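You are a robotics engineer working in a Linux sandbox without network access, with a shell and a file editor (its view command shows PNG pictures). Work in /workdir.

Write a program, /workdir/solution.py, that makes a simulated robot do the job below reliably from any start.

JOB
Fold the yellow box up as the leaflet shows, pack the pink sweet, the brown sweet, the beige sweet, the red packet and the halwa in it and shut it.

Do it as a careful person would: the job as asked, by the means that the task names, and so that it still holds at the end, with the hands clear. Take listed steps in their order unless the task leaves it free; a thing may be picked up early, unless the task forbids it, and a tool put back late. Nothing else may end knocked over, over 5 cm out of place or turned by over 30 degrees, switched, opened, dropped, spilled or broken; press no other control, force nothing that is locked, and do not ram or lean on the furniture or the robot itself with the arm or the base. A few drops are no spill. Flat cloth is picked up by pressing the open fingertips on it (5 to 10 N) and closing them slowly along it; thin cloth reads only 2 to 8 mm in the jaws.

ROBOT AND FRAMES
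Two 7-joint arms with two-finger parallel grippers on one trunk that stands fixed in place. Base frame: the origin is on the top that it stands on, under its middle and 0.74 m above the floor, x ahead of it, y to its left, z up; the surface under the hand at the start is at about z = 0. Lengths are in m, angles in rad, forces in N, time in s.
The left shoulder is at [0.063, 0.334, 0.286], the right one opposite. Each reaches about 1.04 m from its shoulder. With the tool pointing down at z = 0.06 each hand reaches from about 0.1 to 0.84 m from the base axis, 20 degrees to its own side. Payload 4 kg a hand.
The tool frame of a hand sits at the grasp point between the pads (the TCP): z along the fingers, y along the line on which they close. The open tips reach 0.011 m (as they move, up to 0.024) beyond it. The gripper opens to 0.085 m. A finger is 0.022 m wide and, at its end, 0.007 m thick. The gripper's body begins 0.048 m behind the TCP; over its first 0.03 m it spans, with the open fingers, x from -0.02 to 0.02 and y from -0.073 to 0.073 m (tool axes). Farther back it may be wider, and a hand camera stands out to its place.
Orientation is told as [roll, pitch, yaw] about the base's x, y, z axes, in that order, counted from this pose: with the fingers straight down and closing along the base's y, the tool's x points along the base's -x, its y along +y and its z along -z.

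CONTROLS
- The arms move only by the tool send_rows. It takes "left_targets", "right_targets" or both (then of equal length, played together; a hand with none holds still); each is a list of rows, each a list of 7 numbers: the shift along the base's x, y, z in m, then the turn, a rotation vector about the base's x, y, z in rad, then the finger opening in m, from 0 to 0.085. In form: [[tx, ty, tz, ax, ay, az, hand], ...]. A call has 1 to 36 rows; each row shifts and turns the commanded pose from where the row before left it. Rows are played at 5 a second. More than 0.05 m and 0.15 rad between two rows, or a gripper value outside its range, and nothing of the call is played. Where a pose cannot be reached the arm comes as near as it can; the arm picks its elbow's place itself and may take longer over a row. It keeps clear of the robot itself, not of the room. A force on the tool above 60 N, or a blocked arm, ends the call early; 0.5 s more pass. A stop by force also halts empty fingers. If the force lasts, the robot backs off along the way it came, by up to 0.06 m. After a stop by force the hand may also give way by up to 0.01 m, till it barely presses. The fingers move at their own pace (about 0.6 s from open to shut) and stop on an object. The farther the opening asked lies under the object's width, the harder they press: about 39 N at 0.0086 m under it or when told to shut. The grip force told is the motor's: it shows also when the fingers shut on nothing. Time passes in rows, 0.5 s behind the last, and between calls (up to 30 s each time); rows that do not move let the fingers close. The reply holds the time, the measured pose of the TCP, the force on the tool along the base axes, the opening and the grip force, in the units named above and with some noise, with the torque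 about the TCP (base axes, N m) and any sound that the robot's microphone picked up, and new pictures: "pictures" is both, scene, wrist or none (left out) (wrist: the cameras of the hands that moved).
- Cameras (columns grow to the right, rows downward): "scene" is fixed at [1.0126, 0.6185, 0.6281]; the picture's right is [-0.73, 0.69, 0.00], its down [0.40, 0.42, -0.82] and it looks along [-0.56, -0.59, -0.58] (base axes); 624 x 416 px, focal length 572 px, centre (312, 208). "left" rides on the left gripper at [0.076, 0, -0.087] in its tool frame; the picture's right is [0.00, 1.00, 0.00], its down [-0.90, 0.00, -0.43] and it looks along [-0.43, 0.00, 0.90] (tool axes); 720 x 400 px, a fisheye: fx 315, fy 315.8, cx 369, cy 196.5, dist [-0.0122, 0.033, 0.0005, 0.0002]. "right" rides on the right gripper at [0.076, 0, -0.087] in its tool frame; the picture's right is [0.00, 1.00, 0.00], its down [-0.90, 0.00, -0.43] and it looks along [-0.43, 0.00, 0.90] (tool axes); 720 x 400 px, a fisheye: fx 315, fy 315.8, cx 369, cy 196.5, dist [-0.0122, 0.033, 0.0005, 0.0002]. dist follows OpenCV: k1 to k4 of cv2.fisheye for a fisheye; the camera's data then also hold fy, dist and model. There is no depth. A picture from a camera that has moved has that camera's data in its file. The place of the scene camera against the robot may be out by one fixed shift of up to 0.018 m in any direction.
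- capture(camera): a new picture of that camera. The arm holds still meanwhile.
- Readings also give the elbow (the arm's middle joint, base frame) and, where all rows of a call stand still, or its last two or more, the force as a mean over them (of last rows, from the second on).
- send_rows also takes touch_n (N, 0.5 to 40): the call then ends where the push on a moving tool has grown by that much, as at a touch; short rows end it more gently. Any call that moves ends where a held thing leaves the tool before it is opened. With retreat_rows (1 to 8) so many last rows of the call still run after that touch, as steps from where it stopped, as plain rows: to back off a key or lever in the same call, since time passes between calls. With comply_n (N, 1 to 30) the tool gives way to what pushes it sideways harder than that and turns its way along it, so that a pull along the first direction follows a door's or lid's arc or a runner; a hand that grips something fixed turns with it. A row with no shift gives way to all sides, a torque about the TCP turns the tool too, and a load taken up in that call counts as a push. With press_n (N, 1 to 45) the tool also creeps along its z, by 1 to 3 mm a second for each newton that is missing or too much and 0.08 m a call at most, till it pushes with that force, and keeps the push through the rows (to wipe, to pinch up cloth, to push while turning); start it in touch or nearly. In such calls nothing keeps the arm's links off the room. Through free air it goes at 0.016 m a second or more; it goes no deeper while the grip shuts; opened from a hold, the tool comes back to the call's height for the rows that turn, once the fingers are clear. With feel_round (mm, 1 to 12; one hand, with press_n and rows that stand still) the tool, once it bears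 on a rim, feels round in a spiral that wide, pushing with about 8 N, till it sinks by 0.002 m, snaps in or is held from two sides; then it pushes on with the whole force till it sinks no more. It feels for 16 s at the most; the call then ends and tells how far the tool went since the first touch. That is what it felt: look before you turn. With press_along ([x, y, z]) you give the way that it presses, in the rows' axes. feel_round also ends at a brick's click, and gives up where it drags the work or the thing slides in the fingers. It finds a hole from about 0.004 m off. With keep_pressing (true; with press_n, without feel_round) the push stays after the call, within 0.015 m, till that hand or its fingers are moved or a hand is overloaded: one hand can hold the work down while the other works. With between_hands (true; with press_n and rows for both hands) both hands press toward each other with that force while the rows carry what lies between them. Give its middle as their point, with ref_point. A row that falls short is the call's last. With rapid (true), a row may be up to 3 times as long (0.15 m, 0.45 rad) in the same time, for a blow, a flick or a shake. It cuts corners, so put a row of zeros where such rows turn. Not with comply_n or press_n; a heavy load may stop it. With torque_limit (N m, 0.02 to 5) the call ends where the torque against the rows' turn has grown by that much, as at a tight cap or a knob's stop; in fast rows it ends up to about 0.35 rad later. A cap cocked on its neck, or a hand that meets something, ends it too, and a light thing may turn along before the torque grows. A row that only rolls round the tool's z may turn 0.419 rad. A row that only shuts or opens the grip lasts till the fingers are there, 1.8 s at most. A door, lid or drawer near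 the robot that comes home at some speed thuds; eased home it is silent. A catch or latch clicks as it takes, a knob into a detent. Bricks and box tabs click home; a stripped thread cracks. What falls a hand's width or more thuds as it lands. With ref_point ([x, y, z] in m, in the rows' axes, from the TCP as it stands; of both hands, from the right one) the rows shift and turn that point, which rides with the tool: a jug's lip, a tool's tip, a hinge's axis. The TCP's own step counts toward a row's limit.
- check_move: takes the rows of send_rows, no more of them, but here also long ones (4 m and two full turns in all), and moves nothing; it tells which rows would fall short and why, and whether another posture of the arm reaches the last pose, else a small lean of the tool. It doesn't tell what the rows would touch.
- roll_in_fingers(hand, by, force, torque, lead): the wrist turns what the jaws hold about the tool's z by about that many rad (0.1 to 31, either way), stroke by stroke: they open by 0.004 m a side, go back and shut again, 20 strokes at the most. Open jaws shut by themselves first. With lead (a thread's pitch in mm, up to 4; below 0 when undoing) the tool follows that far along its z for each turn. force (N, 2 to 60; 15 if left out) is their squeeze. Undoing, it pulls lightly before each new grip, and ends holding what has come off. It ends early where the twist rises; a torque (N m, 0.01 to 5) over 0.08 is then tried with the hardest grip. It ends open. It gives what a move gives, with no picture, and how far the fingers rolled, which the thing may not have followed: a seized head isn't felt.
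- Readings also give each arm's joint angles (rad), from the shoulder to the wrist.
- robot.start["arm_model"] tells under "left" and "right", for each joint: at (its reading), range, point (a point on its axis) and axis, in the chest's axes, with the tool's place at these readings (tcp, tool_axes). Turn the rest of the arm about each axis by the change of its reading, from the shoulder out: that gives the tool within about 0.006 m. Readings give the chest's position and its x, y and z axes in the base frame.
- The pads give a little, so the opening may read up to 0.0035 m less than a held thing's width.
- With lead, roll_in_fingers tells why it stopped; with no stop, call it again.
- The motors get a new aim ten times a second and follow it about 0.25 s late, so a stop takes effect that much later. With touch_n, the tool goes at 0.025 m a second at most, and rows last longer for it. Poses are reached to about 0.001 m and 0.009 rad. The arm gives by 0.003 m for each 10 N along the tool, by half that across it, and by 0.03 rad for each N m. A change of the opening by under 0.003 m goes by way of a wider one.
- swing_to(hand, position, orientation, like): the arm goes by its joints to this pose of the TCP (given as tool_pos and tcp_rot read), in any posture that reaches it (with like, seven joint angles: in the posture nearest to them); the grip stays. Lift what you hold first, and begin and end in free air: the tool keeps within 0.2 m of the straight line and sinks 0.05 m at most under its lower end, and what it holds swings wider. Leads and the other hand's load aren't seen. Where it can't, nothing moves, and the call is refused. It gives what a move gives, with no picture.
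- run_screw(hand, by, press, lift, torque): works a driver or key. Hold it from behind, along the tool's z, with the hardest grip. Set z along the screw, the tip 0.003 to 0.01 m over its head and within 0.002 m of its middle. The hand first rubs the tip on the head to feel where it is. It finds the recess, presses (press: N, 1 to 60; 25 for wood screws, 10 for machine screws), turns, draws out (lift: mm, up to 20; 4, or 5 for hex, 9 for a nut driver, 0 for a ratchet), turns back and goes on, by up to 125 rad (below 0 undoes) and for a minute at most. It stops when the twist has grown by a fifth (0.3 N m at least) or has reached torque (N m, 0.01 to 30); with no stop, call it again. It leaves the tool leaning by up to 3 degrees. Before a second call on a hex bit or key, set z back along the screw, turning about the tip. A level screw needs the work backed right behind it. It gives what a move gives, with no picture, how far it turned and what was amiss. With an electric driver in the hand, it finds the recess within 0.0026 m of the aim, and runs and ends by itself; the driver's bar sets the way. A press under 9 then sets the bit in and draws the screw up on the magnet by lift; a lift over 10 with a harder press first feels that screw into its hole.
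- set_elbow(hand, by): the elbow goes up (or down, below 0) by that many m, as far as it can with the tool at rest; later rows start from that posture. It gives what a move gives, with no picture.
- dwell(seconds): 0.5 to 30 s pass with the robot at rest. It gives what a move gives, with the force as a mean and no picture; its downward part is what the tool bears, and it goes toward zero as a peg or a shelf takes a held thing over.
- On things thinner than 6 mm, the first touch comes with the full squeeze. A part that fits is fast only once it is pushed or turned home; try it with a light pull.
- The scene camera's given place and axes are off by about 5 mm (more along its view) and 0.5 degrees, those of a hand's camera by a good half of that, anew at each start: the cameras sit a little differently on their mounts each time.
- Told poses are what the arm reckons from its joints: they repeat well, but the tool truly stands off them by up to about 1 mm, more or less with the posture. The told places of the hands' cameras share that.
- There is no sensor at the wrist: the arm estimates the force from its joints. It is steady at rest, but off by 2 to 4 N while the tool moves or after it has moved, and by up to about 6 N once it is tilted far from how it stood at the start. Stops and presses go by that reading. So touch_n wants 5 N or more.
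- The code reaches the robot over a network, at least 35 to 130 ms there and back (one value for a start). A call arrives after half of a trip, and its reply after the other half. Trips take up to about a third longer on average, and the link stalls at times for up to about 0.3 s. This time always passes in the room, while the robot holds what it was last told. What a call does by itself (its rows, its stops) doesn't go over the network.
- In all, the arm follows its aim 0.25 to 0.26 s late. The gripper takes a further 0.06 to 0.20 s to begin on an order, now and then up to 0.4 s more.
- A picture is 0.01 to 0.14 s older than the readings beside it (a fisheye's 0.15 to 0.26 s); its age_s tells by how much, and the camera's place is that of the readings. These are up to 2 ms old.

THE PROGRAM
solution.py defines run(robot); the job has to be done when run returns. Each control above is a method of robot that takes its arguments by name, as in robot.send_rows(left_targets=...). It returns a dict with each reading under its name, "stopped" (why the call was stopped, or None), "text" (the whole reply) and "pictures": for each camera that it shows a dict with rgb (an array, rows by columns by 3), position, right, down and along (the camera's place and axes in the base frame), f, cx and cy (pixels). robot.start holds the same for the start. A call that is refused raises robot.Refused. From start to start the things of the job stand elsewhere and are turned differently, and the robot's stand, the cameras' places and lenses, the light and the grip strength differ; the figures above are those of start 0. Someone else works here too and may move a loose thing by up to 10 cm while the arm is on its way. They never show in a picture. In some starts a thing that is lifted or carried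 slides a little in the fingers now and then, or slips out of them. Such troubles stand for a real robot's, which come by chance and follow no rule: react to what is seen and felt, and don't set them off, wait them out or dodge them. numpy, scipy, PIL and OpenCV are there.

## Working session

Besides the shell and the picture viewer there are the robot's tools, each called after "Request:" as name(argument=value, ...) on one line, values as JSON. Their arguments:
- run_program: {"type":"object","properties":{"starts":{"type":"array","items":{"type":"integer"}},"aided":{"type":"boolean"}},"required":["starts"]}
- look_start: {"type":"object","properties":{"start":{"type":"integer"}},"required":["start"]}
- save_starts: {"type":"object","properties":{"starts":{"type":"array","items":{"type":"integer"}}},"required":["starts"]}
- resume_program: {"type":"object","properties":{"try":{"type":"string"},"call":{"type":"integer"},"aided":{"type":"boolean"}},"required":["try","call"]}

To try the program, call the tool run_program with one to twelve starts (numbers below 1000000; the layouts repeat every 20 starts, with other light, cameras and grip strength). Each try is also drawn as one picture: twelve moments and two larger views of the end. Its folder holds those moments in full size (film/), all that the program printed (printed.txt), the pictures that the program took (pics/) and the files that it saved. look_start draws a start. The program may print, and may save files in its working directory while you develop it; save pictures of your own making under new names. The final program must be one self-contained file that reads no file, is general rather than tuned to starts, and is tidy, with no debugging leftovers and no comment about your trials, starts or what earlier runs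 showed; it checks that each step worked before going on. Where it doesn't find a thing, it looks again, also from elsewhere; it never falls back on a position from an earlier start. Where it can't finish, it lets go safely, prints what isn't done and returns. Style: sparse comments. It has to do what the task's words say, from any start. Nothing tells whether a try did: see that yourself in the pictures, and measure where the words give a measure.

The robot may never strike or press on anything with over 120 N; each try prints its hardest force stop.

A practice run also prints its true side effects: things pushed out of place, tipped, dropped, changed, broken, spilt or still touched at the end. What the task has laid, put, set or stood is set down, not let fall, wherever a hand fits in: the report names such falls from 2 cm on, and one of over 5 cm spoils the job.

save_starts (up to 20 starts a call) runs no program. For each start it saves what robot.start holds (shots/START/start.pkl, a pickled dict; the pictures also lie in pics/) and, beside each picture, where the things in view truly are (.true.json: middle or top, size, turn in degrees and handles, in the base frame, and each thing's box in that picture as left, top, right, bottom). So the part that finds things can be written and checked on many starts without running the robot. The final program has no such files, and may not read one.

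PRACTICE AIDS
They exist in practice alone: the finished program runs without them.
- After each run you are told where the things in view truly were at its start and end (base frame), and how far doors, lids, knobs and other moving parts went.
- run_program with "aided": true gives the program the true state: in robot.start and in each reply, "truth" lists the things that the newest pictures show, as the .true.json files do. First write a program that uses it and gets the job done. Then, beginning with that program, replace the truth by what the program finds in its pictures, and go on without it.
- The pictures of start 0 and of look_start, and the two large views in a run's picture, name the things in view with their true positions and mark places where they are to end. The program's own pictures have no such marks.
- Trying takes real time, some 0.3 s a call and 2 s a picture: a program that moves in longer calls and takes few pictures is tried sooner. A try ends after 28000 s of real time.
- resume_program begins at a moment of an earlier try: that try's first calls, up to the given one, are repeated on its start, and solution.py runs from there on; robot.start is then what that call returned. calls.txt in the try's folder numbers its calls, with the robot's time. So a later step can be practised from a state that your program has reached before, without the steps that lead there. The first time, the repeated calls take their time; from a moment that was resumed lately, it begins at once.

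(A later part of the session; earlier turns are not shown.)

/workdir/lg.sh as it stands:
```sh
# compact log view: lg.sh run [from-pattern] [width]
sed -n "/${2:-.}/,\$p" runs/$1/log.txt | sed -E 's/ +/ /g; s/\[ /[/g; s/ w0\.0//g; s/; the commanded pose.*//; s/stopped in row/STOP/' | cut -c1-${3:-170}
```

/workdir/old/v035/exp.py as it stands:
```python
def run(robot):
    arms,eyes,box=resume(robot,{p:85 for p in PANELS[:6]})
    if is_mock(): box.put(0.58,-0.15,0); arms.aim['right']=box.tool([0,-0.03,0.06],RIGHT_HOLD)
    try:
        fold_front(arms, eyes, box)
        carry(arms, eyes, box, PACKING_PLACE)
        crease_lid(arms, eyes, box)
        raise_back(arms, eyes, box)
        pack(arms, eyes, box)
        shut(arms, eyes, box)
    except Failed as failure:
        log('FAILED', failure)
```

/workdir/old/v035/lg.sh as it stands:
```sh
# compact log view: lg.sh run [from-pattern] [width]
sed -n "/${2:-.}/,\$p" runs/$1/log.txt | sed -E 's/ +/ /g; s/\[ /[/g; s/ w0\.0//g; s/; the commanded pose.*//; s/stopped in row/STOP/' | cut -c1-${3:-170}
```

```bash
cd /workdir && sh lg.sh 036_start26 'crease_inner' 200 | tail -75
```

```text
# pinned (574 -143 1 t0) fs=92 ffe=83 ns=92 nfe=84
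 189.1 prise l[14 192 1] e15 F[-1 18 8] 
 192.6 prise l[14 178 35] e14 F[0 16 11] 
 193.8 prise l[13 200 3] e0 F[0 0 -2] 
# prised (574 -143 1 t0) iw=14
 198.5 crease_inner_wall l[59 150 39] e5 F[0 8 -1] 
# over (573 -143 1 t0) wt=9 iw=78
 205.8 crease_inner_wall l[59 211 24] e0 F[1 0 0] 
 207.4 inspect l[68 148 129] e2 F[-1 0 0] 
 follow None 0.87
# LOOK10 (573 -143 1) err (2.4 -2.6 0.0) iw=45/44
 211.8 hold r[2 -21 8] e24 F[-1 -8 40] 
 213.8 raise_front l[52 202 3] e1 F[1 0 0] 
 219.1 fold_over l[50 111 22] e1 F[1 3 0] 
# over (573 -143 1 t0) iw=146
 227.6 fold_over l[52 160 75] e2 F[1 2 -2] 
 229.0 inspect l[32 138 129] e1 F[0 0 -1] 
 follow None 0.94
# LOOK11 (573 -142 1) err (0.6 -3.4 0.2) iw=86/85
 232.7 prise l[0 147 1] e16 F[0 19 8] 
 236.1 prise l[-4 119 36] e4 F[0 5 0] 
 238.1 prise l[0 154 3] e1 F[1 -1 -1] 
# prised (573 -142 1 t0) fw=27 wt=1 iw=86 fs=88
 242.0 raise_front l[-1 92 45] e7 F[0 13 1] 
# over (573 -142 1 t0) fw=91 ffe=92 nfe=91
 249.3 raise_front l[-1 158 32] e1 F[-1 1 0] 
 253.2 inspect l[-11 167 170] e1 F[1 1 -2] 
 follow None 0.99
# LOOK12 (573 -142 1) err (-0.7 -1.9 -0.3) fw=51/51 iw=87/86
 256.1 roll_front l[39 92 40] e1 F[-1 2 -2] w75.5 
 259.1 roll_front l[39 52 52] e4 F[2 6 -2] w77.1 
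# rolled (573 -142 1 t0) fs=86 ffe=90 ns=86 nfe=84
 260.4 roll_front l[39 59 43] e4 F[-1 7 0] w55.0 
# rolled (573 -142 1 t0) iw=88
 261.9 roll_front l[39 63 35] e8 F[-4 13 4] w39.0 
# rolled (573 -142 1 t0) wt=3 iw=110
 263.4 roll_front l[40 65 32] e6 F[1 -1 2] w38.1 r[2 -23 8] e24 F[-1 0 4] STOP 2 (left hand): the held thing left the tool
 264.6 roll_front r[3 -23 8] e24 F[-1 -7 38] 
 266.2 roll_front l[40 66 28] e6 F[2 6 0] w49.6 
# rolled (574 -141 1 t0) fw=71 wt=-2 iw=96 ffe=87
 267.3 roll_front l[38 67 24] e3 F[5 2 0] w50.6 
# rolled (574 -141 1 t0) iw=101
 268.5 roll_front l[38 71 20] e3 F[2 -1 1] w50.9 
# rolled (574 -141 1 t0) fw=72 wt=2 iw=105
 270.2 latch_front l[38 75 19] e5 F[2 -1 -4] w50.6 
# squeezed (573 -140 1 t0) iw=108
 273.5 latch_front r[-75 74 61] e1 F[-1 0 1] 
 276.1 press r[-76 73 53] e13 F[-3 3 23] 
# press 20 (576 -141 1 t3) fw=70 iw=116 fs=88 ns=88 nfe=88
 278.3 press r[-79 74 52] e22 F[-5 6 35] 
# press 32 (577 -141 1 t3) iw=118
 280.0 latch_front l[38 77 14] e3 F[4 -1 -2] w51.2 
# slid (578 -140 2 t1) wt=0 iw=120
 281.8 press r[-78 74 51] e24 F[-2 8 36] 
# press 42 (578 -140 2 t1) 
 283.2 latch_front l[36 75 19] e2 F[0 2 -1] w49.9 
 284.2 latch_front l[36 75 75] e1 F[2 2 -1] w49.6 
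# left off (577 -141 2 t0) wt=3 iw=117
 286.1 latch_front l[47 75 56] e2 F[1 1 -2] 
 287.7 press r[-77 72 51] e23 F[-1 4 37] 
# press 35 (577 -141 2 t0) fs=90 ns=90
 290.0 press l[47 74 51] e8 F[1 2 9] 
# press 15 (577 -141 2 t0) fw=72 ffe=89
 292.1 press l[47 73 51] e17 F[2 4 18] 
# press 28 (577 -141 2 t0) 
 294.3 press l[46 72 50] e24 F[3 6 25] 
# press 40 (577 -141 2 t0) fw=73 nfe=89
 295.8 latch_front l[45 74 77] e3 F[-1 -1 -2] 
 298.6 latch_front r[-100 -13 95] e1 F[-1 0 -1] 
 302.6 fold_front r[-109 -160 100] e1 F[0 2 0] 
 304.2 inspect l[-14 39 168] e3 F[0 -1 -2] 
 follow None 0.92
# LOOK13 (575 -140 2) err (-2.5 -3.0 0.0) fw=38/52 wt=85/2 iw=95/86
FAILED the tabs do not click home
real 815.8177790641785
```

```bash
cd /workdir && for s in 21 22 26 28 33 37; do echo "== $s"; grep -E 'LOOK|CAL|follow' runs/036_start$s/log.txt | sed -E 's/ +/ /g' | tr '\n' ' ' | sed -E 's/ follow /f:/g; s/# LOOK/\n L/g; s/None //g' | cut -c1-150; done
```

```text
== 21
f:0.25 0.98 
 L1 (553 -84 28) err (3.4 -16.0 -0.8)  f:0.95 
 L2 (553 -84 28) err (0.7 -4.1 -0.5)  f:0.98 
 L3 (571 -142 5) err (-2.2 -0.9 0.1)  f:0.98 
 L4 (580 -151 1) err (-1.2 -1.3 -0.3)  # CAL (580 -151 1) err (-0.0 -1.4 -0.6)  f:0.98 
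 L6 (579 -151 0) err (0.0 -2.1 -0.1) fs=91/90 ffe=-30/-31 fbe=-33/-64 f:0.97 
 L7 (581 -152 1) err (-0.2 -2.3 -0.3) ns=90/90 nfe=-28/-28 nbe=-30/-57 f:0.98 
 L8 (580 -152 1) err (-0.1 -1.3 -0.2) fs=84/84 fbe=83/81 ns=83/84 nbe=81/79 f:0.96 
 L9 (580 -151 1) err (-0.5 -0.9 -0.2) fs=83/82 ffe=83/84 ns=83/83 nfe=82/83 f:0.95 
 L10 (580 -151 1) err (0.4 -1.2 -0.2) fs=92/91 ns=90/90 f:0.87 
 L11 (579 -152 1) err (0.1 -1.4 -0.9) iw=45/44 f:0.94 
 L12 (579 -152 1) err (-1.0 -1.0 -0.8) wt=0/9 iw=87/86 f:0.98 
 L13 (579 -152 1) err (-0.8 -1.2 -0.8) fw=50/51 iw=86/86 f:0.99 
 L14 (579 -154 0) err (-0.3 -3.4 -0.2) fw=87/89 f:0.98 
 L15 (574 -52 0) err (0.3 -2.8 -0.3)  f:0.93 
 L16 (574 -52 0) err (1.5 -2.4 -0.1)  f:0.91 
 L17 (575 -53 0) err (1.0 -2.1 -0.4) fw=104/102 f:0.82 
 L18 (575 -53 0) err (1.2 -2.0 -0.5)  f:0.82 
 L19 (574 -53 1) err (1.6 -2.3 -0.8) nw=103/102 f:0.93 
 L20 (574 -53 1) err (1.9 -1.1 -1.0) flap=56/57 f:0.97 
 L21 (574 -55 1) err (-0.3 -0.9 -0.6) bw=41/39 lid=45/46 f:0.86 
 L25 (574 -55 1) err (0.7 1.3 -0.7)  f:0.96 
 L30 (574 -55 1) err (1.1 -1.4 -0.9)  f:0.79 
 L35 (574 -55 1) err (1.4 -2.4 -0.9)  f:0.98 
 L42 (573 -55 1) err (0.3 -0.3 -0.7)  f:0.97 
 L47 (573 -55 1) err (-0.1 -0.6 -0.4)  f:0.98 
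 L50 (573 -55 1) err (-0.2 -0.5 -0.6) bw=85/85 lid=70/71 nbe=83/89 f:0.98 
 L51 (573 -56 1) err (-0.6 -0.3 -0.8) bw=86/88 lid=93/94 nbe=83/89 
== 22
f:0.25 0.99 
 L1 (575 99 144) err (1.4 7.2 -0.7)  f:0.92 
 L2 (575 99 144) err (3.5 3.8 -0.3)  f:0.98 
 L3 (592 -155 97) err (-0.4 -0.7 0.4)  f:0.94 
 L4 (578 -152 64) err (0.9 0.2 -0.1)  f:0.97 
 L5 (568 -146 26) err (-0.1 -0.3 0.1)  f:1.0 
 L6 (571 -148 9) err (-0.4 -1.1 0.0)  f:1.0 
 L7 (575 -149 3) err (-0.8 -0.4 -0.1)  # CAL (575 -149 3) err (0.5 -1.2 -0.6)  f:0.99 
 L9 (575 -150 2) err (-1.4 -1.1 0.0) fs=91/90 ffe=-32/-33 fbe=-34/-67 f:0.99 
 L10 (577 -150 3) err (0.3 -0.9 -0.0) ns=89/89 nfe=-27/-26 nbe=-27/-54 f:0.95 
 L11 (576 -150 3) err (-0.8 0.6 0.1) fs=85/84 fbe=84/83 ns=83/83 nbe=82/81 f:0.94 
 L12 (576 -150 3) err (-0.2 0.3 -0.1) fs=84/83 ffe=80/81 ns=82/82 nfe=81/82 f:0.92 
 L13 (576 -150 3) err (0.5 0.7 -0.1) fs=93/91 ns=90/90 f:0.88 
 L14 (575 -150 3) err (2.3 2.0 -0.0) iw=44/43 f:0.94 
 L15 (575 -151 3) err (0.7 1.7 -0.0) iw=84/83 f:0.98 
 L16 (575 -150 3) err (-0.3 0.4 -0.5) fw=50/51 iw=85/84 f:0.99 
 L17 (575 -151 3) err (-0.6 -1.9 -0.4) fw=88/89 f:0.98 
 L18 (576 -52 0) err (-0.2 2.3 -0.2)  f:0.95 
 L19 (576 -52 0) err (0.8 -1.5 -0.2)  f:0.93 
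 L20 (577 -53 -1) err (0.3 -0.9 0.3) fw=104/102 f:0.83 
 L21 (577 -52 -1) err (0.9 -1.9 0.1)  f:0.82 
 L22 (576 -52 0) err (1.7 -2.3 -0.2) nw=103/102 f:0.92 
 L23 (576 -53 0) err (-0.4 -0.3 -0.2) flap=59/60 f:0.93 
 L24 (576 -54 0) err (-0.1 2.2 -0.1) bw=39/40 lid=46/45 f:0.85 
 L29 (576 -54 0) err (2.0 2.2 0.2)  f:0.9 
 L34 (576 -54 0) err (0.1 -0.3 -0.2)  f:0.79 
 L42 (576 -54 0) err (0.8 -0.2 0.1)  f:0.97 
 L51 (576 -54 0) err (0.4 0.9 -0.2)  f:0.88 
 L56 (576 -54 0) err (-0.5 0.8 -0.1)  f:0.98 
 L59 (576 -54 0) err (-0.5 2.4 -0.1) bw=91/90 lid=66/66 nbe=83/90 f:1.0 
 L60 (577 -53 0) err (-1.2 0.5 -0.1) bw=88/88 lid=92/93 nbe=83/90 
== 26
f:0.25 0.99 
 L1 (540 -90 10) err (-4.7 6.5 -0.8)  f:0.99 
 L2 (540 -90 10) err (-0.6 -2.7 -0.1)  f:0.99 
 L3 (577 -142 1) err (0.3 -5.5 0.2)  # CAL (577 -142 1) err (-1.6 -3.3 0.1)  f:0.99 
 L5 (576 -144 0) err (-1.1 -1.8 0.0) fs=92/92 ffe=-35/-36 fbe=-37/-70 f:0.99 
 L6 (576 -144 1) err (-0.7 -1.3 -0.1) ns=92/91 nfe=-33/-33 nbe=-34/-65 f:0.93 
 L7 (576 -144 1) err (-0.6 -1.9 0.1) fs=87/86 fbe=85/83 ns=84/84 nbe=86/84 f:0.93 
 L8 (575 -143 1) err (-1.9 -2.6 -0.2) fs=85/84 ffe=83/83 ns=84/84 nfe=83/84 f:0.94 
 L9 (574 -143 1) err (-1.1 -2.3 0.1) fs=93/92 ns=91/92 f:0.87 
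 L10 (573 -143 1) err (2.4 -2.6 0.0) iw=45/44 f:0.94 
 L11 (573 -142 1) err (0.6 -3.4 0.2) iw=86/85 f:0.99 
 L12 (573 -142 1) err (-0.7 -1.9 -0.3) fw=51/51 iw=87/86 f:0.92 
 L13 (575 -140 2) err (-2.5 -3.0 0.0) fw=38/52 wt=85/2 iw=95/86 
== 28
f:0.25 0.99 
 L1 (551 4 29) err (-12.4 -3.8 -0.5)  f:0.94 
 L2 (551 4 29) err (-0.9 -4.9 -1.0)  f:0.99 
 L3 (578 -132 6) err (0.2 -6.2 -0.6)  f:0.98 
 L4 (579 -143 2) err (0.3 -2.7 -0.8)  # CAL (579 -143 2) err (-0.9 -1.7 -0.9)  f:0.99 
 L6 (578 -144 1) err (-1.2 -1.7 -0.5) fs=92/91 ffe=-34/-35 fbe=-37/-69 f:0.99 
 L7 (579 -144 2) err (-0.1 -1.1 -0.5) ns=92/91 nfe=-35/-35 nbe=-65/-68 f:0.96 
 L8 (578 -144 2) err (-2.0 -0.4 -0.4) fs=84/84 fbe=83/82 ns=85/85 nbe=84/83 f:0.92 
 L9 (577 -144 2) err (-0.6 2.1 -0.3) fs=84/83 ffe=82/82 ns=86/84 nfe=83/83 f:0.94 
 L10 (577 -144 2) err (0.0 0.2 -0.3) fs=93/92 ns=92/92 f:0.95 
 L11 (577 -144 2) err (0.7 0.5 -0.4) iw=44/43 f:0.96 
 L12 (577 -144 2) err (-1.2 -1.0 -0.5) iw=85/84 f:0.98 
 L13 (577 -143 2) err (-1.9 -2.4 -0.9) fw=51/51 iw=84/84 f:0.99 
 L14 (574 -145 1) err (-0.5 -1.5 0.2) fw=88/89 f:0.99 
 L15 (575 -49 0) err (-0.6 -0.1 -0.3)  f:0.93 
 L16 (575 -50 0) err (0.8 -1.3 -0.2)  f:0.91 
 L17 (577 -50 0) err (0.5 -2.1 -0.6) fw=104/102 f:0.82 
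 L18 (577 -50 0) err (0.2 -1.5 -0.7)  f:0.82 
 L19 (576 -50 0) err (0.7 -1.9 -0.3) nw=103/102 f:0.91 
 L20 (576 -50 0) err (1.4 -1.6 -0.5) flap=59/59 f:0.97 
 L21 (576 -51 0) err (-0.4 -0.5 -0.2) bw=41/41 lid=42/42 f:0.84 
 L26 (576 -51 0) err (-0.3 -3.3 -0.2)  f:0.96 
 L31 (576 -51 0) err (0.8 -3.3 0.0)  f:0.8 
 L39 (576 -51 0) err (0.6 -2.9 0.1)  f:0.98 
 L44 (575 -51 0) err (0.0 -2.0 -0.1)  f:0.94 
 L49 (575 -51 0) err (-1.5 -3.2 -0.1)  f:0.99 
 L52 (575 -51 0) err (-0.8 -1.1 0.0) bw=90/90 lid=66/66 nbe=83/90 f:1.0 
 L53 (575 -51 0) err (-1.5 -0.5 -0.0) bw=87/88 lid=92/92 nbe=83/90 
== 33
f:0.25 0.98 
 L1 (564 13 -28) err (-16.3 -1.3 -0.6)  f:0.93 
 L2 (564 13 -28) err (1.7 3.0 0.1)  f:0.99 
 L3 (570 -144 -3) err (0.2 1.7 0.4)  f:0.99 
 L4 (580 -152 -1) err (-0.6 1.5 0.7)  # CAL (580 -152 -1) err (-0.7 0.2 0.2)  f:0.99 
 L6 (579 -153 -2) err (-1.1 0.1 0.6) fs=92/91 ffe=-33/-34 fbe=-35/-68 f:0.99 
 L7 (579 -152 -1) err (-0.2 0.2 0.5) ns=91/91 nfe=-33/-32 nbe=-33/-63 f:0.95 
 L8 (578 -152 -1) err (-1.5 -1.8 0.6) fs=86/84 fbe=85/83 ns=84/84 nbe=84/82 f:0.95 
 L9 (578 -151 -1) err (-1.4 1.0 0.4) fs=84/83 ffe=82/82 ns=85/84 nfe=84/84 f:0.95 
 L10 (577 -151 0) err (0.9 0.7 -0.3) fs=93/92 ns=91/91 f:0.94 
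 L11 (577 -151 -1) err (0.4 0.1 0.7) iw=44/44 f:0.97 
 L12 (577 -151 -1) err (-0.2 -0.5 0.6) wt=0/9 iw=84/83 f:0.98 
 L13 (577 -151 -1) err (0.5 0.5 0.5) fw=51/51 iw=83/83 f:0.99 
 L14 (577 -151 0) err (-1.0 0.9 -0.2) fw=90/89 f:0.99 
 L15 (577 -50 0) err (-0.4 2.7 0.3)  f:0.96 
 L16 (577 -50 0) err (-1.5 -0.9 0.5)  f:0.93 
 L17 (578 -50 0) err (-1.9 -1.8 0.2) fw=104/102 f:0.84 
 L18 (578 -49 0) err (-1.2 -1.9 0.0)  f:0.85 
 L19 (577 -49 0) err (-1.0 -1.7 0.8) nw=103/102 f:0.92 
 L20 (575 -50 0) err (-1.9 -2.7 0.7) flap=59/58 f:0.97 
 L21 (575 -50 0) err (-1.0 1.1 0.3) bw=40/39 lid=38/39 f:0.87 
 L27 (575 -50 0) err (-1.0 -1.6 0.3)  f:0.95 
 L32 (575 -50 0) err (-0.6 -0.5 0.6)  f:0.79 
 L37 (575 -50 0) err (-0.3 -0.3 0.5)  f:0.99 
 L42 (574 -50 0) err (-0.3 -0.1 0.4)  f:0.99 
 L47 (574 -50 0) err (-0.9 -0.5 0.3)  f:0.98 
 L50 (574 -50 0) err (0.9 1.5 0.6) bw=91/90 lid=65/65 nbe=83/90 f:1.0 
 L51 (574 -50 1) err (0.6 2.0 -0.4) bw=89/89 lid=90/92 nbe=83/90 
== 37
f:0.25 0.94 
 L1 (597 -1 -7) err (13.4 -13.6 -0.3)  f:0.95 
 L2 (597 -1 -7) err (1.5 -2.5 -0.2)  f:0.99 
 L3 (581 -137 -2) err (1.5 -3.1 0.2)  f:0.99 
 L4 (579 -148 0) err (0.2 -3.8 0.1)  # CAL (579 -148 0) err (-0.6 -2.1 -0.0)  f:0.98 
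 L6 (578 -149 0) err (-0.8 -2.3 -0.6) fs=91/90 ffe=-31/-32 fbe=-36/-68 f:0.96 
 L7 (580 -148 1) err (-0.9 -1.5 -0.6) ns=90/90 nfe=-30/-30 nbe=-31/-60 f:0.98 
 L8 (579 -148 1) err (-0.9 -2.1 -0.5) fs=85/85 fbe=86/84 ns=84/84 nbe=85/83 f:0.9 
 L9 (578 -147 1) err (-0.3 1.2 -0.3) fs=85/83 ffe=84/83 ns=86/84 nfe=83/83 f:0.94 
 L10 (578 -147 1) err (1.3 -1.4 -0.3) fs=93/91 ns=92/91 f:0.91 
 L11 (577 -148 1) err (3.3 0.3 -0.1) iw=44/43 f:0.95 
 L12 (577 -147 1) err (1.1 -1.6 -0.2) iw=85/84 f:0.98 
 L13 (577 -147 1) err (1.4 -2.3 -0.5) fw=50/51 iw=84/84 f:0.98 
 L14 (578 -151 1) err (0.6 -3.1 -0.3) fw=88/89 f:0.96 
 L15 (575 -50 0) err (1.4 -0.7 0.4)  f:0.94 
 L16 (575 -50 0) err (-0.3 -2.4 0.4)  f:0.94 
 L17 (576 -50 0) err (-1.0 -3.4 0.2) fw=103/102 f:0.85 
 L18 (576 -50 0) err (-0.5 -2.6 -0.0)  f:0.85 
 L19 (575 -50 1) err (0.7 -3.2 -0.6) nw=103/102 f:0.95 
 L20 (575 -50 1) err (0.6 -2.5 -0.8) flap=57/57 f:0.97 
 L21 (575 -51 1) err (0.2 -1.4 -0.4) bw=38/41 lid=48/45 f:0.82 
 L26 (575 -51 1) err (1.8 -2.0 0.0)  f:0.94 
 L31 (576 -51 1) err (1.4 -1.6 -0.4)  f:0.81 
 L36 (576 -51 1) err (1.3 -2.0 0.1)  f:0.98 
 L41 (576 -51 1) err (1.6 -1.3 -0.2)  f:0.98 
 L46 (576 -51 1) err (1.7 -0.8 -0.3)  f:1.0 
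 L49 (577 -51 1) err (-0.6 -1.3 -0.3) bw=89/88 lid=67/67 f:0.99 
 L50 (577 -51 1) err (0.9 0.2 -0.2) bw=89/88 lid=90/94 
```

```bash
cd /workdir && for s in 21 22 28 33 37; do echo "== $s"; sh lg.sh 036_start$s 'roll_front' 140 | awk '/LOOK/{print; exit} {print}' | grep -v 'latch_front\|inspect\|follow\|fold_front' ; done
```

```text
== 21
 251.6 roll_front l[41 91 41] e2 F[-1 -1 1] w75.6 
 254.6 roll_front l[40 53 52] e5 F[-3 9 -1] w77.6 
# rolled (579 -152 1 t0) fs=86 ffe=90 ns=84 nfe=83
 256.0 roll_front l[41 59 42] e4 F[-2 7 2] w56.0 
# rolled (579 -152 1 t0) 
 257.2 roll_front l[41 60 37] e5 F[-1 9 4] w48.4 
# rolled (579 -152 1 t0) iw=101
 258.4 roll_front l[41 63 32] e5 F[-2 9 6] w38.8 
# rolled (579 -152 1 t0) wt=4 iw=115
 259.5 roll_front l[41 67 29] e6 F[-3 7 7] w30.0 
# rolled (579 -152 1 t0) wt=10 iw=125
 260.8 roll_front l[41 70 26] e6 F[0 3 6] w24.8 
# rolled (579 -152 0 t0) wt=19 iw=127
# squeezed (579 -152 0 t0) wt=29 ns=86
 269.4 press r[-76 73 54] e14 F[-3 2 22] 
# press 20 (579 -154 0 t0) wt=56 iw=121 fs=88 nfe=90
 271.6 press r[-76 73 52] e20 F[-3 6 32] heard: click, click
# press 32 (579 -154 0 t0) wt=80 iw=101 ns=89
# left off (579 -154 0 t0) wt=86 iw=95
# LOOK14 (579 -154 0) err (-0.3 -3.4 -0.2) fw=87/89
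== 22
 282.2 roll_front l[42 95 40] e2 F[0 1 1] w75.6 
 285.1 roll_front l[42 54 53] e4 F[0 6 0] w76.4 
# rolled (575 -150 3 t0) ns=83 nfe=82
 286.4 roll_front l[42 60 43] e4 F[-3 6 2] w54.4 
# rolled (575 -150 3 t0) iw=87
 287.6 roll_front l[43 63 38] e7 F[-1 3 1] w46.8 r[3 -20 8] e26 F[-1 0 4] STOP 2 (left hand): the held thing left the tool
 288.7 roll_front r[3 -20 8] e25 F[-2 -10 40] 
 289.7 roll_front l[41 60 37] e3 F[2 5 4] w47.2 
# rolled (575 -152 3 t0) wt=3 iw=102
 290.7 roll_front l[41 65 32] e4 F[1 5 5] w38.0 
# rolled (575 -152 3 t0) iw=116
 291.7 roll_front l[41 67 30] e7 F[2 1 6] w32.4 
# rolled (575 -152 3 t0) wt=12 iw=119
 293.0 roll_front l[41 70 28] e9 F[1 -3 8] w27.2 
# rolled (575 -152 3 t0) wt=22 ns=85
# squeezed (575 -152 3 t0) wt=30 iw=122 fs=86
 300.7 press r[-75 78 54] e14 F[0 4 26] 
# press 20 (575 -152 3 t0) wt=60 iw=120 fs=88 ns=88 nfe=90
 302.7 press r[-75 77 52] e21 F[-1 7 36] heard: click, click
# press 32 (575 -152 3 t0) wt=81 iw=100
# left off (575 -152 3 t0) wt=86 iw=94
# LOOK17 (575 -151 3) err (-0.6 -1.9 -0.4) fw=88/89
== 28
 241.8 roll_front l[39 91 41] e1 F[1 -1 0] w76.0 
 244.8 roll_front l[39 53 52] e6 F[3 7 -1] w77.2 
# rolled (577 -143 2 t0) ffe=90 ns=85 nfe=83
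 246.0 roll_front l[39 59 41] e6 F[0 9 -1] w54.0 
# rolled (577 -143 2 t0) iw=88 ffe=94
 247.3 roll_front l[39 60 37] e5 F[1 1 1] w49.7 r[0 -19 8] e24 F[0 -2 3] STOP 2 (left hand): the held thing left the tool
 249.2 roll_front r[1 -19 7] e24 F[0 -9 40] 
 250.2 roll_front l[40 62 36] e7 F[0 9 5] w49.1 
# rolled (576 -147 1 t0) fw=78 iw=111 ffe=88
 251.8 roll_front l[40 66 33] e4 F[3 3 5] w45.2 
# rolled (576 -147 1 t0) fw=80 wt=-2 iw=121 fs=88 ns=88
 253.2 roll_front l[39 66 30] e6 F[3 -3 7] w42.5 
# rolled (576 -147 1 t0) fw=82 iw=126 fs=90 ns=90
 254.8 roll_front l[39 67 27] e9 F[5 -9 5] w41.6 
# rolled (576 -146 1 t0) fw=84 iw=129 ffe=89
# squeezed (576 -144 2 t0) fw=85 wt=-0 iw=131
 262.6 press r[-75 75 55] e15 F[-3 2 29] 
# press 20 (577 -144 1 t5) fw=91 wt=54 iw=123 nfe=90
 264.6 press r[-77 72 53] e22 F[-3 2 39] heard: click, click
# press 32 (577 -145 1 t5) wt=80 iw=100
# left off (575 -146 1 t0) wt=88 iw=93
# LOOK14 (574 -145 1) err (-0.5 -1.5 0.2) fw=88/89
== 33
 254.2 roll_front l[40 96 41] e1 F[2 -1 -1] w75.6 
 257.2 roll_front l[40 55 53] e4 F[1 5 -2] w76.5 
# rolled (577 -151 -1 t0) fw=88 ns=86 nfe=85
 258.4 roll_front l[40 60 44] e3 F[1 1 0] w54.3 
# rolled (577 -151 -1 t0) fw=90 iw=86
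 259.5 roll_front l[40 62 37] e4 F[-1 5 4] w45.3 
# rolled (577 -151 -1 t0) wt=3 iw=102
 260.6 roll_front l[40 66 32] e5 F[-1 4 5] w35.7 
# rolled (577 -151 -1 t0) iw=117
 262.2 roll_front l[40 69 28] e5 F[-2 1 5] w29.1 
# rolled (577 -151 -1 t0) wt=12 iw=123
 263.7 roll_front l[40 72 26] e7 F[-1 0 6] w21.9 
# rolled (577 -151 -1 t0) wt=23 iw=126 fs=86
# squeezed (577 -151 -1 t0) wt=35
 272.0 press r[-75 73 54] e14 F[-6 1 24] 
# press 20 (577 -151 -1 t0) wt=60 iw=119 fs=88 ns=88 nfe=90
 274.1 press r[-75 72 52] e20 F[-5 6 34] heard: click, click
# press 32 (577 -151 0 t0) wt=81 iw=99
# left off (577 -151 0 t0) wt=86 iw=94
# LOOK14 (577 -151 0) err (-1.0 0.9 -0.2) fw=90/89
== 37
 247.3 roll_front l[43 90 41] e2 F[-1 3 -3] w75.7 
 250.2 roll_front l[42 52 52] e5 F[-2 14 -3] w77.2 
# rolled (577 -147 1 t0) ffe=90 nfe=84
 251.5 roll_front l[43 59 42] e5 F[-3 11 2] w54.8 
# rolled (577 -147 1 t0) iw=87 ffe=92
 252.6 roll_front l[43 60 38] e7 F[2 4 -2] w45.1 r[4 -20 8] e25 F[1 -1 2] STOP 2 (left hand): the held thing left the tool
 253.8 roll_front r[3 -20 8] e24 F[0 -8 38] 
 254.9 roll_front l[43 57 37] e3 F[2 6 2] w46.9 
# rolled (577 -152 0 t0) fw=87 iw=104 ffe=89
 256.0 roll_front l[41 65 30] e1 F[0 4 3] w37.2 
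# rolled (577 -152 0 t0) fw=89 wt=4 iw=119
 257.0 roll_front l[40 69 27] e4 F[0 1 4] w27.9 
# rolled (577 -152 0 t0) wt=11 iw=128
 258.5 roll_front l[40 72 25] e6 F[0 -4 5] w21.1 
# rolled (577 -152 0 t0) wt=26 iw=126
# squeezed (577 -152 0 t0) wt=49 iw=124 fs=87
 266.5 press r[-75 77 54] e14 F[-2 4 25] 
# press 20 (577 -151 0 t0) wt=61 iw=118 ns=88 nfe=90
 268.5 press r[-75 75 52] e21 F[-3 8 35] heard: click, click
# press 32 (578 -151 1 t0) wt=81 iw=100 fs=89
# left off (578 -151 1 t0) wt=87 iw=94
# LOOK14 (578 -151 1) err (0.6 -3.1 -0.3) fw=88/89
```

```bash
cd /workdir && cat sheet.py; ls runs/036_start26/pics | grep png | tail -18; grep -n '' runs/036_start26/calls.txt | sed -n '122,145p' | cut -c1-120
```

```text
from tools import *
ims=[]
for n in range(20):
    c=load(f'shots/{n}/pics/000_scene.png')
    xr,yr,res=(0.25,0.85),(-0.7,0.5),0.004
    im=ortho(c,(0,0),0,xr,yr,0,res).copy()
    for y in(-0.47,-0.35,0): im[::2,int((y-yr[0])/res)]=(0,255,255)
    for x in(0.43,0.72): im[int((x-xr[0])/res),::2]=(0,255,255)
    cv2.putText(im,str(n),(3,14),0,0.5,(255,0,0),2); ims.append(im[:150,:300])
save('v/a.png',np.vstack([np.hstack(ims[i:i+4]) for i in range(0,20,4)]))
116_left.png
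119_scene.png
121_scene.png
123_scene.png
127_scene.png
129_scene.png
131_scene.png
133_scene.png
136_scene.png
138_scene.png
140_scene.png
142_scene.png
145_scene.png
148_scene.png
150_scene.png
152_scene.png
154_scene.png
159_left.png
122:122 284.3 s capture
123:123 286.1 s send_rows
124:124 287.7 s send_rows
125:125 287.8 s capture
126:126 290.0 s send_rows
127:127 290.1 s capture
128:128 292.1 s send_rows
129:129 292.3 s capture
130:130 294.3 s send_rows
131:131 294.4 s capture
132:132 295.8 s send_rows
133:133 298.6 s send_rows
134:134 302.6 s send_rows
135:135 304.2 s send_rows
136:136 304.3 s capture
```

```bash
cd /workdir && cat tools.py && python3 -c "
from tools import *
import cv2
ims=[]
for n in (119,121,123,127,129,133):
    im=cv2.imread(f'runs/036_start26/pics/{n}_scene.png')
    print(im.shape)
    ims.append(im)
cv2.imwrite('v/a.png',np.vstack([np.hstack(ims[:2]),np.hstack(ims[2:4]),np.hstack(ims[4:])]))
"; sed -n '/roll_front/,$p' runs/036_start26/log.txt | head -12
```

```text
import numpy as np, cv2, json, glob, pickle
def load(path):
    c=json.load(open(path.replace('.png','.json')))
    c={k:(np.array(v) if isinstance(v,list) else v) for k,v in c.items()}
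    c['rgb']=cv2.imread(path)[:,:,::-1].copy()
    return c
def project(c,P):
    d=np.asarray(P,float)-c['position']
    x,y,z=d@c['right'],d@c['down'],d@c['along']
    if c.get('model')=='fisheye':
        r=np.hypot(x,y)+1e-12; t=np.arctan2(r,z); k=c['dist']
        td=t*(1+k[0]*t**2+k[1]*t**4+k[2]*t**6+k[3]*t**8)
        return np.stack([c['cx']+c['f']*td*x/r,c['cy']+c['fy']*td*y/r],-1)
    return np.stack([c['cx']+c['f']*x/z,c['cy']+c['f']*y/z],-1)
def ortho(c,o,psi,xr,yr,z,res):
    xs=np.arange(xr[0],xr[1],res); ys=np.arange(yr[0],yr[1],res)
    Y,X=np.meshgrid(ys,xs)
    P=np.stack([o[0]+X*np.cos(psi)-Y*np.sin(psi),o[1]+X*np.sin(psi)+Y*np.cos(psi),X*0+z],-1)
    uv=project(c,P).astype(np.float32)
    return cv2.remap(c['rgb'],uv[...,0],uv[...,1],cv2.INTER_CUBIC)
def grid(im,xr,yr,res,step=0.02):
    im=im.copy()
    for x in np.arange(np.ceil(xr[0]/step)*step,xr[1],step):
        r=int(round((x-xr[0])/res)); im[r,::4]=(0,0,255); cv2.putText(im,'%d'%round(x*1000),(0,r),0,0.4,(255,255,255))
    for y in np.arange(np.ceil(yr[0]/step)*step,yr[1],step):
        r=int(round((y-yr[0])/res)); im[::4,min(r,im.shape[1]-1)]=(0,0,255); cv2.putText(im,'%d'%round(y*1000),(r,10),0,0.4,(255,255,255))
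    return im
def save(n,im): cv2.imwrite(n,im[:,:,::-1])
(416, 624, 3)
(416, 624, 3)
(416, 624, 3)
(416, 624, 3)
(416, 624, 3)
(416, 624, 3)
  256.1 roll_front l[39 92 40] e1 F[-1  2 -2] w75.5 
  259.1 roll_front l[39 52 52] e4 F[ 2  6 -2] w77.1 
# rolled (573 -142 1 t0) fs=86 ffe=90 ns=86 nfe=84
  260.4 roll_front l[39 59 43] e4 F[-1  7  0] w55.0 
# rolled (573 -142 1 t0) iw=88
  261.9 roll_front l[39 63 35] e8 F[-4 13  4] w39.0 
# rolled (573 -142 1 t0) wt=3 iw=110
  263.4 roll_front l[40 65 32] e6 F[ 1 -1  2] w38.1 r[  2 -23   8] e24 F[-1  0  4] w0.0 stopped in row 2 (left hand): the held thing left the tool; the commanded pose is now the measured one
  264.6 roll_front r[  3 -23   8] e24 F[-1 -7 38] w0.0 
  266.2 roll_front l[40 66 28] e6 F[2 6 0] w49.6 
# rolled (574 -141 1 t0) fw=71 wt=-2 iw=96 ffe=87
  267.3 roll_front l[38 67 24] e3 F[5 2 0] w50.6 
```

View /workdir/v/a.png

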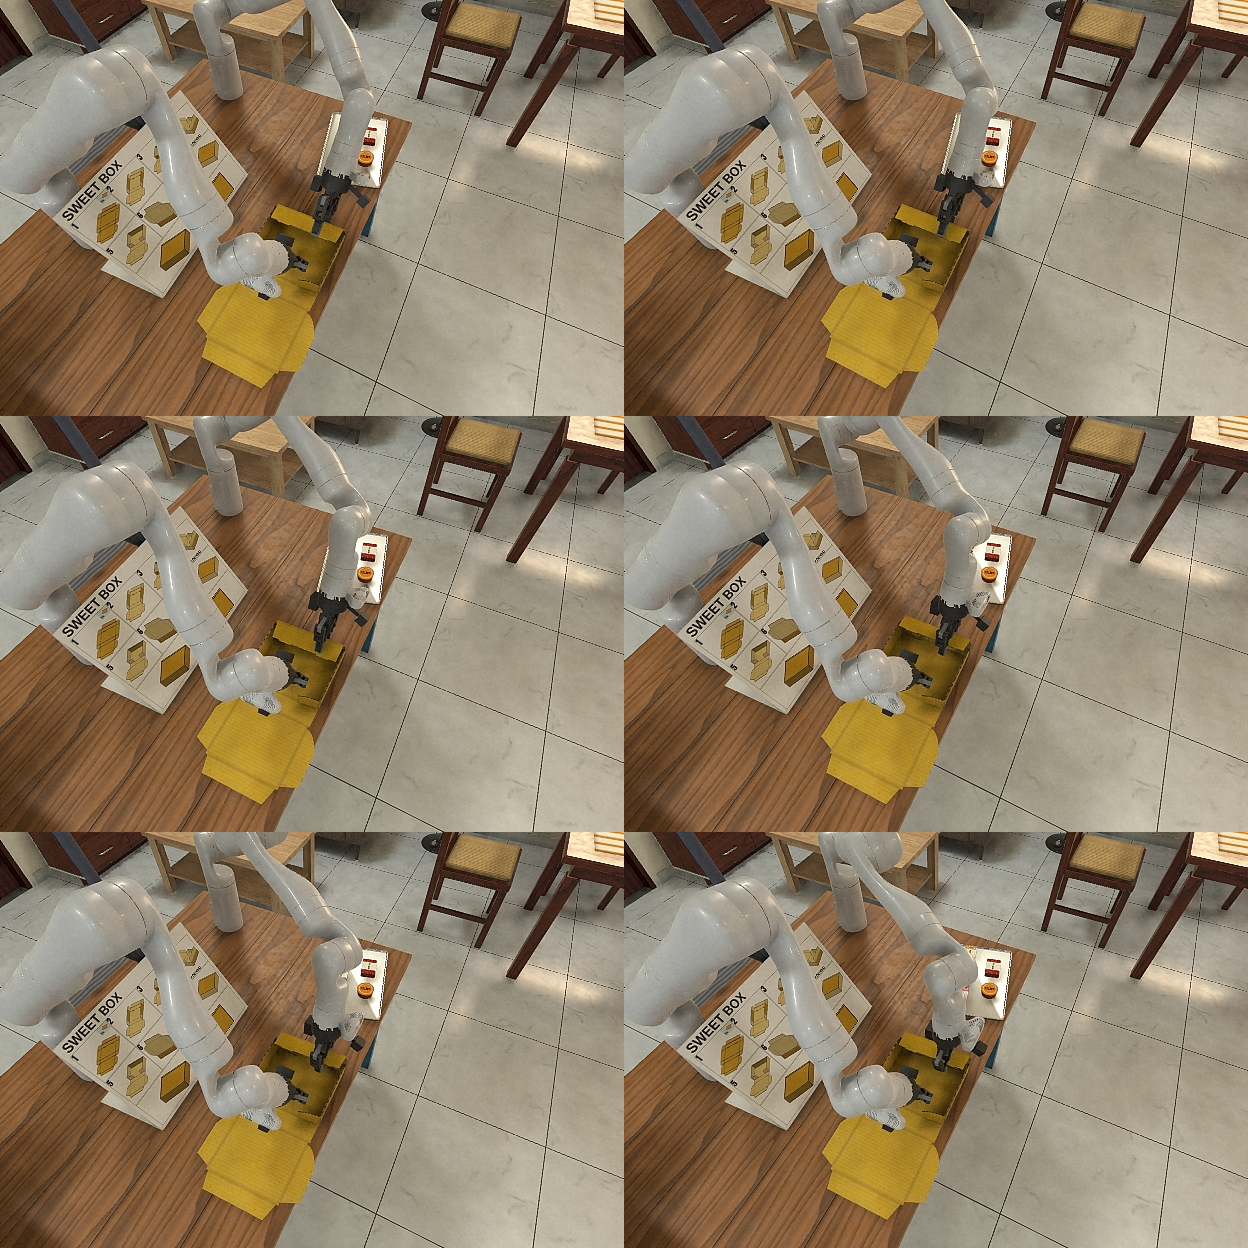

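```bash
cd /workdir && for s in 21 22 28 33; do echo "== $s"; sh lg.sh 036_start$s '# firm' 150 | tail -24 ; done
```

```text
== 21
# firm (573 -55 1 t0) bw=85 lid=71 fbe=89
 557.6 shut l[1 136 71] e2 F[-1 -1 0] 
 561.2 inspect l[-8 129 171] e1 F[-1 1 0] 
 follow None 0.98
# LOOK50 (573 -55 1) err (-0.2 -0.5 -0.6) bw=85/85 lid=70/71 nbe=83/89
 563.5 shut l[0 54 114] e1 F[-1 0 0] w52.0 
 566.1 shut l[-1 49 89] e2 F[-2 2 4] w28.8 
# bent (573 -55 1 t0) lid=75 flap=104
 568.1 shut l[-1 53 70] e2 F[0 2 2] w28.8 
# tucked (573 -56 1 t0) bw=86 lid=82 flap=107
 570.6 shut l[-1 65 72] e2 F[-3 -1 0] w34.4 
 571.6 shut l[-1 66 64] e2 F[-2 0 1] w34.0 
 573.4 shut l[-1 51 50] e1 F[1 0 0] 
# shut (573 -56 1 t0) lid=93 flap=87 fs=89
 577.2 shut l[0 49 58] e109 F[0 0 4] r[-1 -73 55] e113 F[0 0 -1] STOP 2 (left hand): the held thing left the tool
 584.9 inspect l[-11 133 167] e4 F[-1 -2 0] 
 follow None 0.98
# LOOK51 (573 -56 1) err (-0.6 -0.3 -0.8) bw=86/88 lid=93/94 nbe=83/89
real 1569.4536635875702
== 22
# firm (576 -54 0 t0) bw=90 lid=66 fbe=90 nbe=90
 617.9 shut l[0 139 71] e2 F[-1 0 -1] 
 621.4 inspect l[-10 132 171] e1 F[-2 0 -1] 
 follow None 0.98
# LOOK59 (576 -54 0) err (-0.5 2.4 -0.1) bw=91/90 lid=66/66 nbe=83/90
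 623.7 shut l[-1 62 113] e1 F[-1 1 2] w51.6 
 626.1 shut l[0 52 89] e3 F[0 4 2] w28.4 
# bent (577 -53 0 t0) bw=85 lid=75 flap=102
 627.9 shut l[-1 55 69] e2 F[0 4 2] w28.4 
# tucked (577 -53 0 t0) lid=83
 630.4 shut l[-2 66 71] e1 F[0 0 1] w34.4 
 631.4 shut l[-1 67 64] e0 F[-1 -1 1] w34.4 
 633.1 shut l[-1 52 51] e1 F[-1 1 2] 
# shut (577 -53 0 t0) wt=81 iw=98 bw=88 lid=93 flap=86
 636.7 shut l[-1 49 62] e107 F[-2 -1 2] r[-2 -74 55] e112 F[-1 1 0] STOP 2 (left hand): the held thing left the tool
 644.6 inspect l[-11 132 169] e2 F[0 0 1] 
 follow None 1.0
# LOOK60 (577 -53 0) err (-1.2 0.5 -0.1) bw=88/88 lid=92/93 nbe=83/90
real 1719.24822640419
== 28
# firm (575 -52 0 t0) bw=90 lid=66 fbe=90 nbe=90
 552.5 shut l[1 137 73] e3 F[1 0 1] 
 556.0 inspect l[-9 131 172] e2 F[1 0 0] 
 follow None 0.99
# LOOK52 (575 -51 0) err (-0.8 -1.1 0.0) bw=90/90 lid=66/66 nbe=83/90
 558.0 shut l[0 58 115] e2 F[0 -1 1] w51.7 
 560.4 shut l[0 48 90] e4 F[2 3 1] w28.4 
# bent (575 -51 0 t0) bw=85 lid=75 flap=106
 562.1 shut l[0 53 71] e4 F[2 3 0] w28.4 
# tucked (575 -51 0 t0) lid=82 flap=108
 564.4 shut l[0 63 73] e2 F[-2 -2 2] w33.7 
 565.5 shut l[0 65 65] e2 F[0 -1 1] w33.7 
 567.3 shut l[0 50 51] e2 F[0 0 2] 
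# shut (575 -51 0 t0) wt=82 iw=97 bw=88 lid=92 flap=87
 570.8 shut l[1 44 72] e103 F[-1 0 3] r[0 -76 53] e114 F[0 -2 3] STOP 3 (left hand): the held thing left the tool
 577.9 inspect l[-13 131 167] e4 F[0 1 1] 
 follow None 1.0
# LOOK53 (575 -51 0) err (-1.5 -0.5 -0.0) bw=87/88 lid=92/92 nbe=83/90
real 1641.9511182308197
== 33
# firm (574 -50 0 t0) bw=90 lid=65 fbe=90 nbe=90
 544.3 shut l[0 137 70] e2 F[2 -2 0] 
 547.9 inspect l[-10 129 171] e2 F[0 1 -2] 
 follow None 0.98
# LOOK50 (574 -50 0) err (0.9 1.5 0.6) bw=91/90 lid=65/65 nbe=83/90
 550.0 shut l[1 59 113] e3 F[2 2 1] w51.6 
 552.8 shut l[1 49 88] e2 F[2 3 2] w29.1 
# bent (574 -50 0 t0) bw=85 lid=75 flap=105
 554.7 shut l[1 53 70] e2 F[3 3 1] w29.1 
# tucked (574 -50 0 t0) lid=82 flap=107
 557.1 shut l[0 64 71] e2 F[-1 1 0] w34.5 
 558.8 shut l[0 65 63] e3 F[0 0 3] w34.5 
 560.6 shut l[0 50 49] e2 F[0 2 1] 
# shut (574 -50 1 t0) wt=81 iw=98 bw=89 lid=92 flap=88
 566.0 shut l[2 130 130] e2 F[0 -1 -1] r[1 -167 117] e2 F[-2 0 0] 
 573.0 inspect l[-8 130 170] e2 F[1 -1 0] 
 follow None 1.0
# LOOK51 (574 -50 1) err (0.6 2.0 -0.4) bw=89/89 lid=90/92 nbe=83/90
real 1523.0964787006378
```

```bash
cd /workdir && ls runs/036_start22/film && python3 -c "
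import cv2,glob,numpy as np
ims=[cv2.imread(sorted(glob.glob(f'runs/036_start{s}/film/*.png'))[-1]) for s in (22,33)]
print([i.shape for i in ims])
"; cat runs/036_start22/printed.txt | cut -c1-300 | tail
```

```text
00_0s.png
01_52s.png
02_96s.png
03_152s.png
04_215s.png
05_286s.png
06_321s.png
07_382s.png
08_425s.png
09_500s.png
10_616s.png
11_645s.png
[(400, 640, 3), (400, 640, 3)]
```

```bash
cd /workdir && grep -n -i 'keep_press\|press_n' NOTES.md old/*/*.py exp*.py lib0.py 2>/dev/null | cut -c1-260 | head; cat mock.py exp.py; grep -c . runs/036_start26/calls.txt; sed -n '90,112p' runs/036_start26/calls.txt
```

```text
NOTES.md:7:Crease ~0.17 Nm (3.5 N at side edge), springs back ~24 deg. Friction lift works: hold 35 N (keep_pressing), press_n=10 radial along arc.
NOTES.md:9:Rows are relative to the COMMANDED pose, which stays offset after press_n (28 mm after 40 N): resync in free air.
old/v035/exp_007.py:7:    arms.press(hand,force,-Z,keep_pressing=True)
old/v035/lib0.py:34:            if o['stopped'] or 'press_n' in kw:
exp_007.py:7:    arms.press(hand,force,-Z,keep_pressing=True)
lib0.py:34:            if o['stopped'] or 'press_n' in kw:
import sys, pickle, json, numpy as np, runpy, os
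from scipy.spatial.transform import Rotation as R
class Refused(Exception): pass
class Mock:
    Refused=Refused
    def __init__(s,n):
        s.start=pickle.load(open(f'/workdir/shots/{n}/start.pkl','rb'))
        s.start['truth']=sum([json.load(open(f'/workdir/shots/{n}/pics/000_{c}.true.json'))['things'] for c in ('scene',)],[])
        s.st=dict(s.start); s.t=0; s.calls=0; s.pics=0; s.track=[]; s.names={}
    def reply(s,stop=None):
        s.calls+=1; s.st['clock']=s.t; s.st['stopped']=stop; s.st['text']='click' if s.names.get(s.calls-1)=='latch_front' else ''; s.st['pictures']={}; return dict(s.st)
    def send_rows(s,left_targets=None,right_targets=None,**k):
        if left_targets and right_targets: assert len(left_targets)==len(right_targets)
        n=len(left_targets or right_targets); assert 1<=n<=36
        for i in range(n):
            for h,rows in (('left',left_targets),('right',right_targets)):
                if not rows: continue
                r=rows[i]; json.dumps(r)
                assert np.linalg.norm(r[:3])<=0.05 and np.linalg.norm(r[3:6])<=0.15 and 0<=r[6]<=0.085,r
                s.st[h+'_tool_pos']=list(np.add(s.st[h+'_tool_pos'],r[:3]))
                s.st[h+'_tcp_rot']=list((R.from_rotvec(r[3:6])*R.from_euler('xyz',s.st[h+'_tcp_rot'])).as_euler('xyz'))
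                s.st[h+'_grip_width']=r[6]; s.st[h+'_grasp_force']=5
            s.track.append((s.calls,{h:(s.st[h+'_tool_pos'],s.st[h+'_tcp_rot'],s.st[h+'_grip_width']) for h in('left','right')}))
        json.dumps(k); s.t+=0.2*n+0.6; import traceback; s.names[s.calls]=[f.name for f in traceback.extract_stack() if f.name not in('go','move','insist','send_rows')][-1]
        return s.reply()
    def swing_to(s,hand,position,orientation,like=None):
        s.st[hand+'_tool_pos']=position; s.st[hand+'_tcp_rot']=orientation; s.t+=4; return s.reply()
    def dwell(s,seconds): s.t+=seconds; return s.reply()
    def set_elbow(s,hand,by): return s.reply()
    def check_move(s,**k): return {'text':''}
    def capture(s,camera):
        s.pics+=1; return {'pictures':{camera:s.start['pictures'][camera]},'truth':s.start['truth'],'text':'','stopped':None}
if __name__=='__main__':
    os.makedirs('/tmp/m',exist_ok=True); os.chdir('/tmp/m')
    m=Mock(int(sys.argv[1])); runpy.run_path('/workdir/solution.py')['run'](m); print('ok: t=%.0f calls=%d pics=%d'%(m.t,m.calls,m.pics))
    pickle.dump(m.track,open('/tmp/m/track.pkl','wb'))
    import shape; sys.path.insert(0,'/workdir')
    worst={}
    for call,st in m.track:
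        l,r=st['left'],st['right']
        if np.linalg.norm(np.subtract(l[0],r[0]))<0.3:
            g=shape.gap(l,r)
            if g[0]<worst.get(call,(0.015,))[0]: worst[call]=g+(np.round(l[0],3),np.round(r[0],3))
    for c,g in worst.items(): print('call',c+1,m.names[c],'gap %.0f'%(g[0]*1000),*g[1:])
def run(robot):
    arms, eyes, box = Arms(robot), Eyes(robot), Box()
    try:
        get_ready(arms)
        place_blank(arms, eyes, box)
        arms.go('right', box.tool([0,-0.3,0.17],ALONG))
        packer = Packer(arms, eyes, box)
        for name in ITEMS:
            packer.pack(name)
    except Failed as failure:
        log('FAILED', failure)
    log('real', time.time() - T0)
136
90 247.8 s capture
91 249.3 s send_rows
92 253.2 s send_rows
93 253.3 s capture
94 256.1 s send_rows
95 259.1 s send_rows
96 259.2 s capture
97 260.4 s send_rows
98 260.5 s capture
99 261.9 s send_rows
100 262.0 s capture
101 263.4 s send_rows
102 264.6 s send_rows
103 266.2 s send_rows
104 266.3 s capture
105 267.3 s send_rows
106 267.5 s capture
107 268.5 s send_rows
108 268.6 s capture
109 270.2 s send_rows
110 270.3 s capture
111 273.5 s send_rows
112 276.1 s send_rows
```

```bash
cd /workdir && for s in 21 22 28 33 37; do echo "== $s"; grep -E 'STOP|stopped|out of reach' runs/036_start$s/log.txt | sed -E 's/ +/ /g; s/; the commanded pose.*//' | cut -c1-170; grep -E 'mounts' runs/036_start$s/log.txt; done; grep mounts runs/036_start26/log.txt
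```

```text
== 21
 577.2 shut l[ 0 49 58] e109 F[0 0 4] w0.0 r[ -1 -73 55] e113 F[ 0 0 -1] w0.0 stopped in row 2 (left hand): the held thing left the tool
   mounts [-0.   0.1  0.6  0.7  0.3  4.3] [-0.1 -0.1  0.1 -0.2  0.4  7.1] [0. 0. 0. 0. 0. 0.]
== 22
 287.6 roll_front l[43 63 38] e7 F[-1 3 1] w46.8 r[ 3 -20 8] e26 F[-1 0 4] w0.0 stopped in row 2 (left hand): the held thing left the tool
 519.8 put_in l[-121 218 73] e255 F[-1 -1 1] w38.8 r[ -3 -179 27] e2 F[0 2 0] w0.0 stopped in row 15 (left hand): the held thing left the tool
 557.2 put_in l[-96 436 72] e418 F[ 0 -1 0] w64.4 r[ -3 -179 26] e2 F[1 1 0] w0.0 stopped in row 11 (left hand): the held thing left the tool
 636.7 shut l[-1 49 62] e107 F[-2 -1 2] w0.0 r[ -2 -74 55] e112 F[-1 1 0] w0.0 stopped in row 2 (left hand): the held thing left the tool
   mounts [ 0.1  0.1  0.3  1.6  0.9 -2.7] [ 0.3 -0.2 -0.3  3.4 -0.2 -0.7] [0. 0. 0. 0. 0. 0.]
== 28
 247.3 roll_front l[39 60 37] e5 F[1 1 1] w49.7 r[ 0 -19 8] e24 F[ 0 -2 3] w0.0 stopped in row 2 (left hand): the held thing left the tool
 472.4 put_in l[-55 272 72] e300 F[-1 0 1] w38.3 r[ 0 -180 24] e2 F[ 2 -3 1] w0.0 stopped in row 7 (left hand): the held thing left the tool
 570.8 shut l[ 1 44 72] e103 F[-1 0 3] w0.0 r[ 0 -76 53] e114 F[ 0 -2 3] w0.0 stopped in row 3 (left hand): the held thing left the tool
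   mounts [ 0.1 -0.2  0.  -0.5  0.3  2. ] [-0.3 -0.   0.3 -0.6  3.3  5.4] [0. 0. 0. 0. 0. 0.]
== 33
   mounts [-0.1  0.3 -0.3  0.  -0.5 -1.8] [ 0.   0.2 -0.2  2.3 -2.3 -0.5] [0. 0. 0. 0. 0. 0.]
== 37
 252.6 roll_front l[43 60 38] e7 F[ 2 4 -2] w45.1 r[ 4 -20 8] e25 F[ 1 -1 2] w0.0 stopped in row 2 (left hand): the held thing left the tool
   mounts [ 0.   0.   0.2 -1.2 -2.1  6.6] [-0.3  0.1  0.1 -0.2 -0.6  6.5] [0. 0. 0. 0. 0. 0.]
   mounts [ 0.1  0.2 -0.2  1.  -1.5  6.2] [-0.4  0.2 -0.1  1.6  0.8 -0.2] [0. 0. 0. 0. 0. 0.]
```

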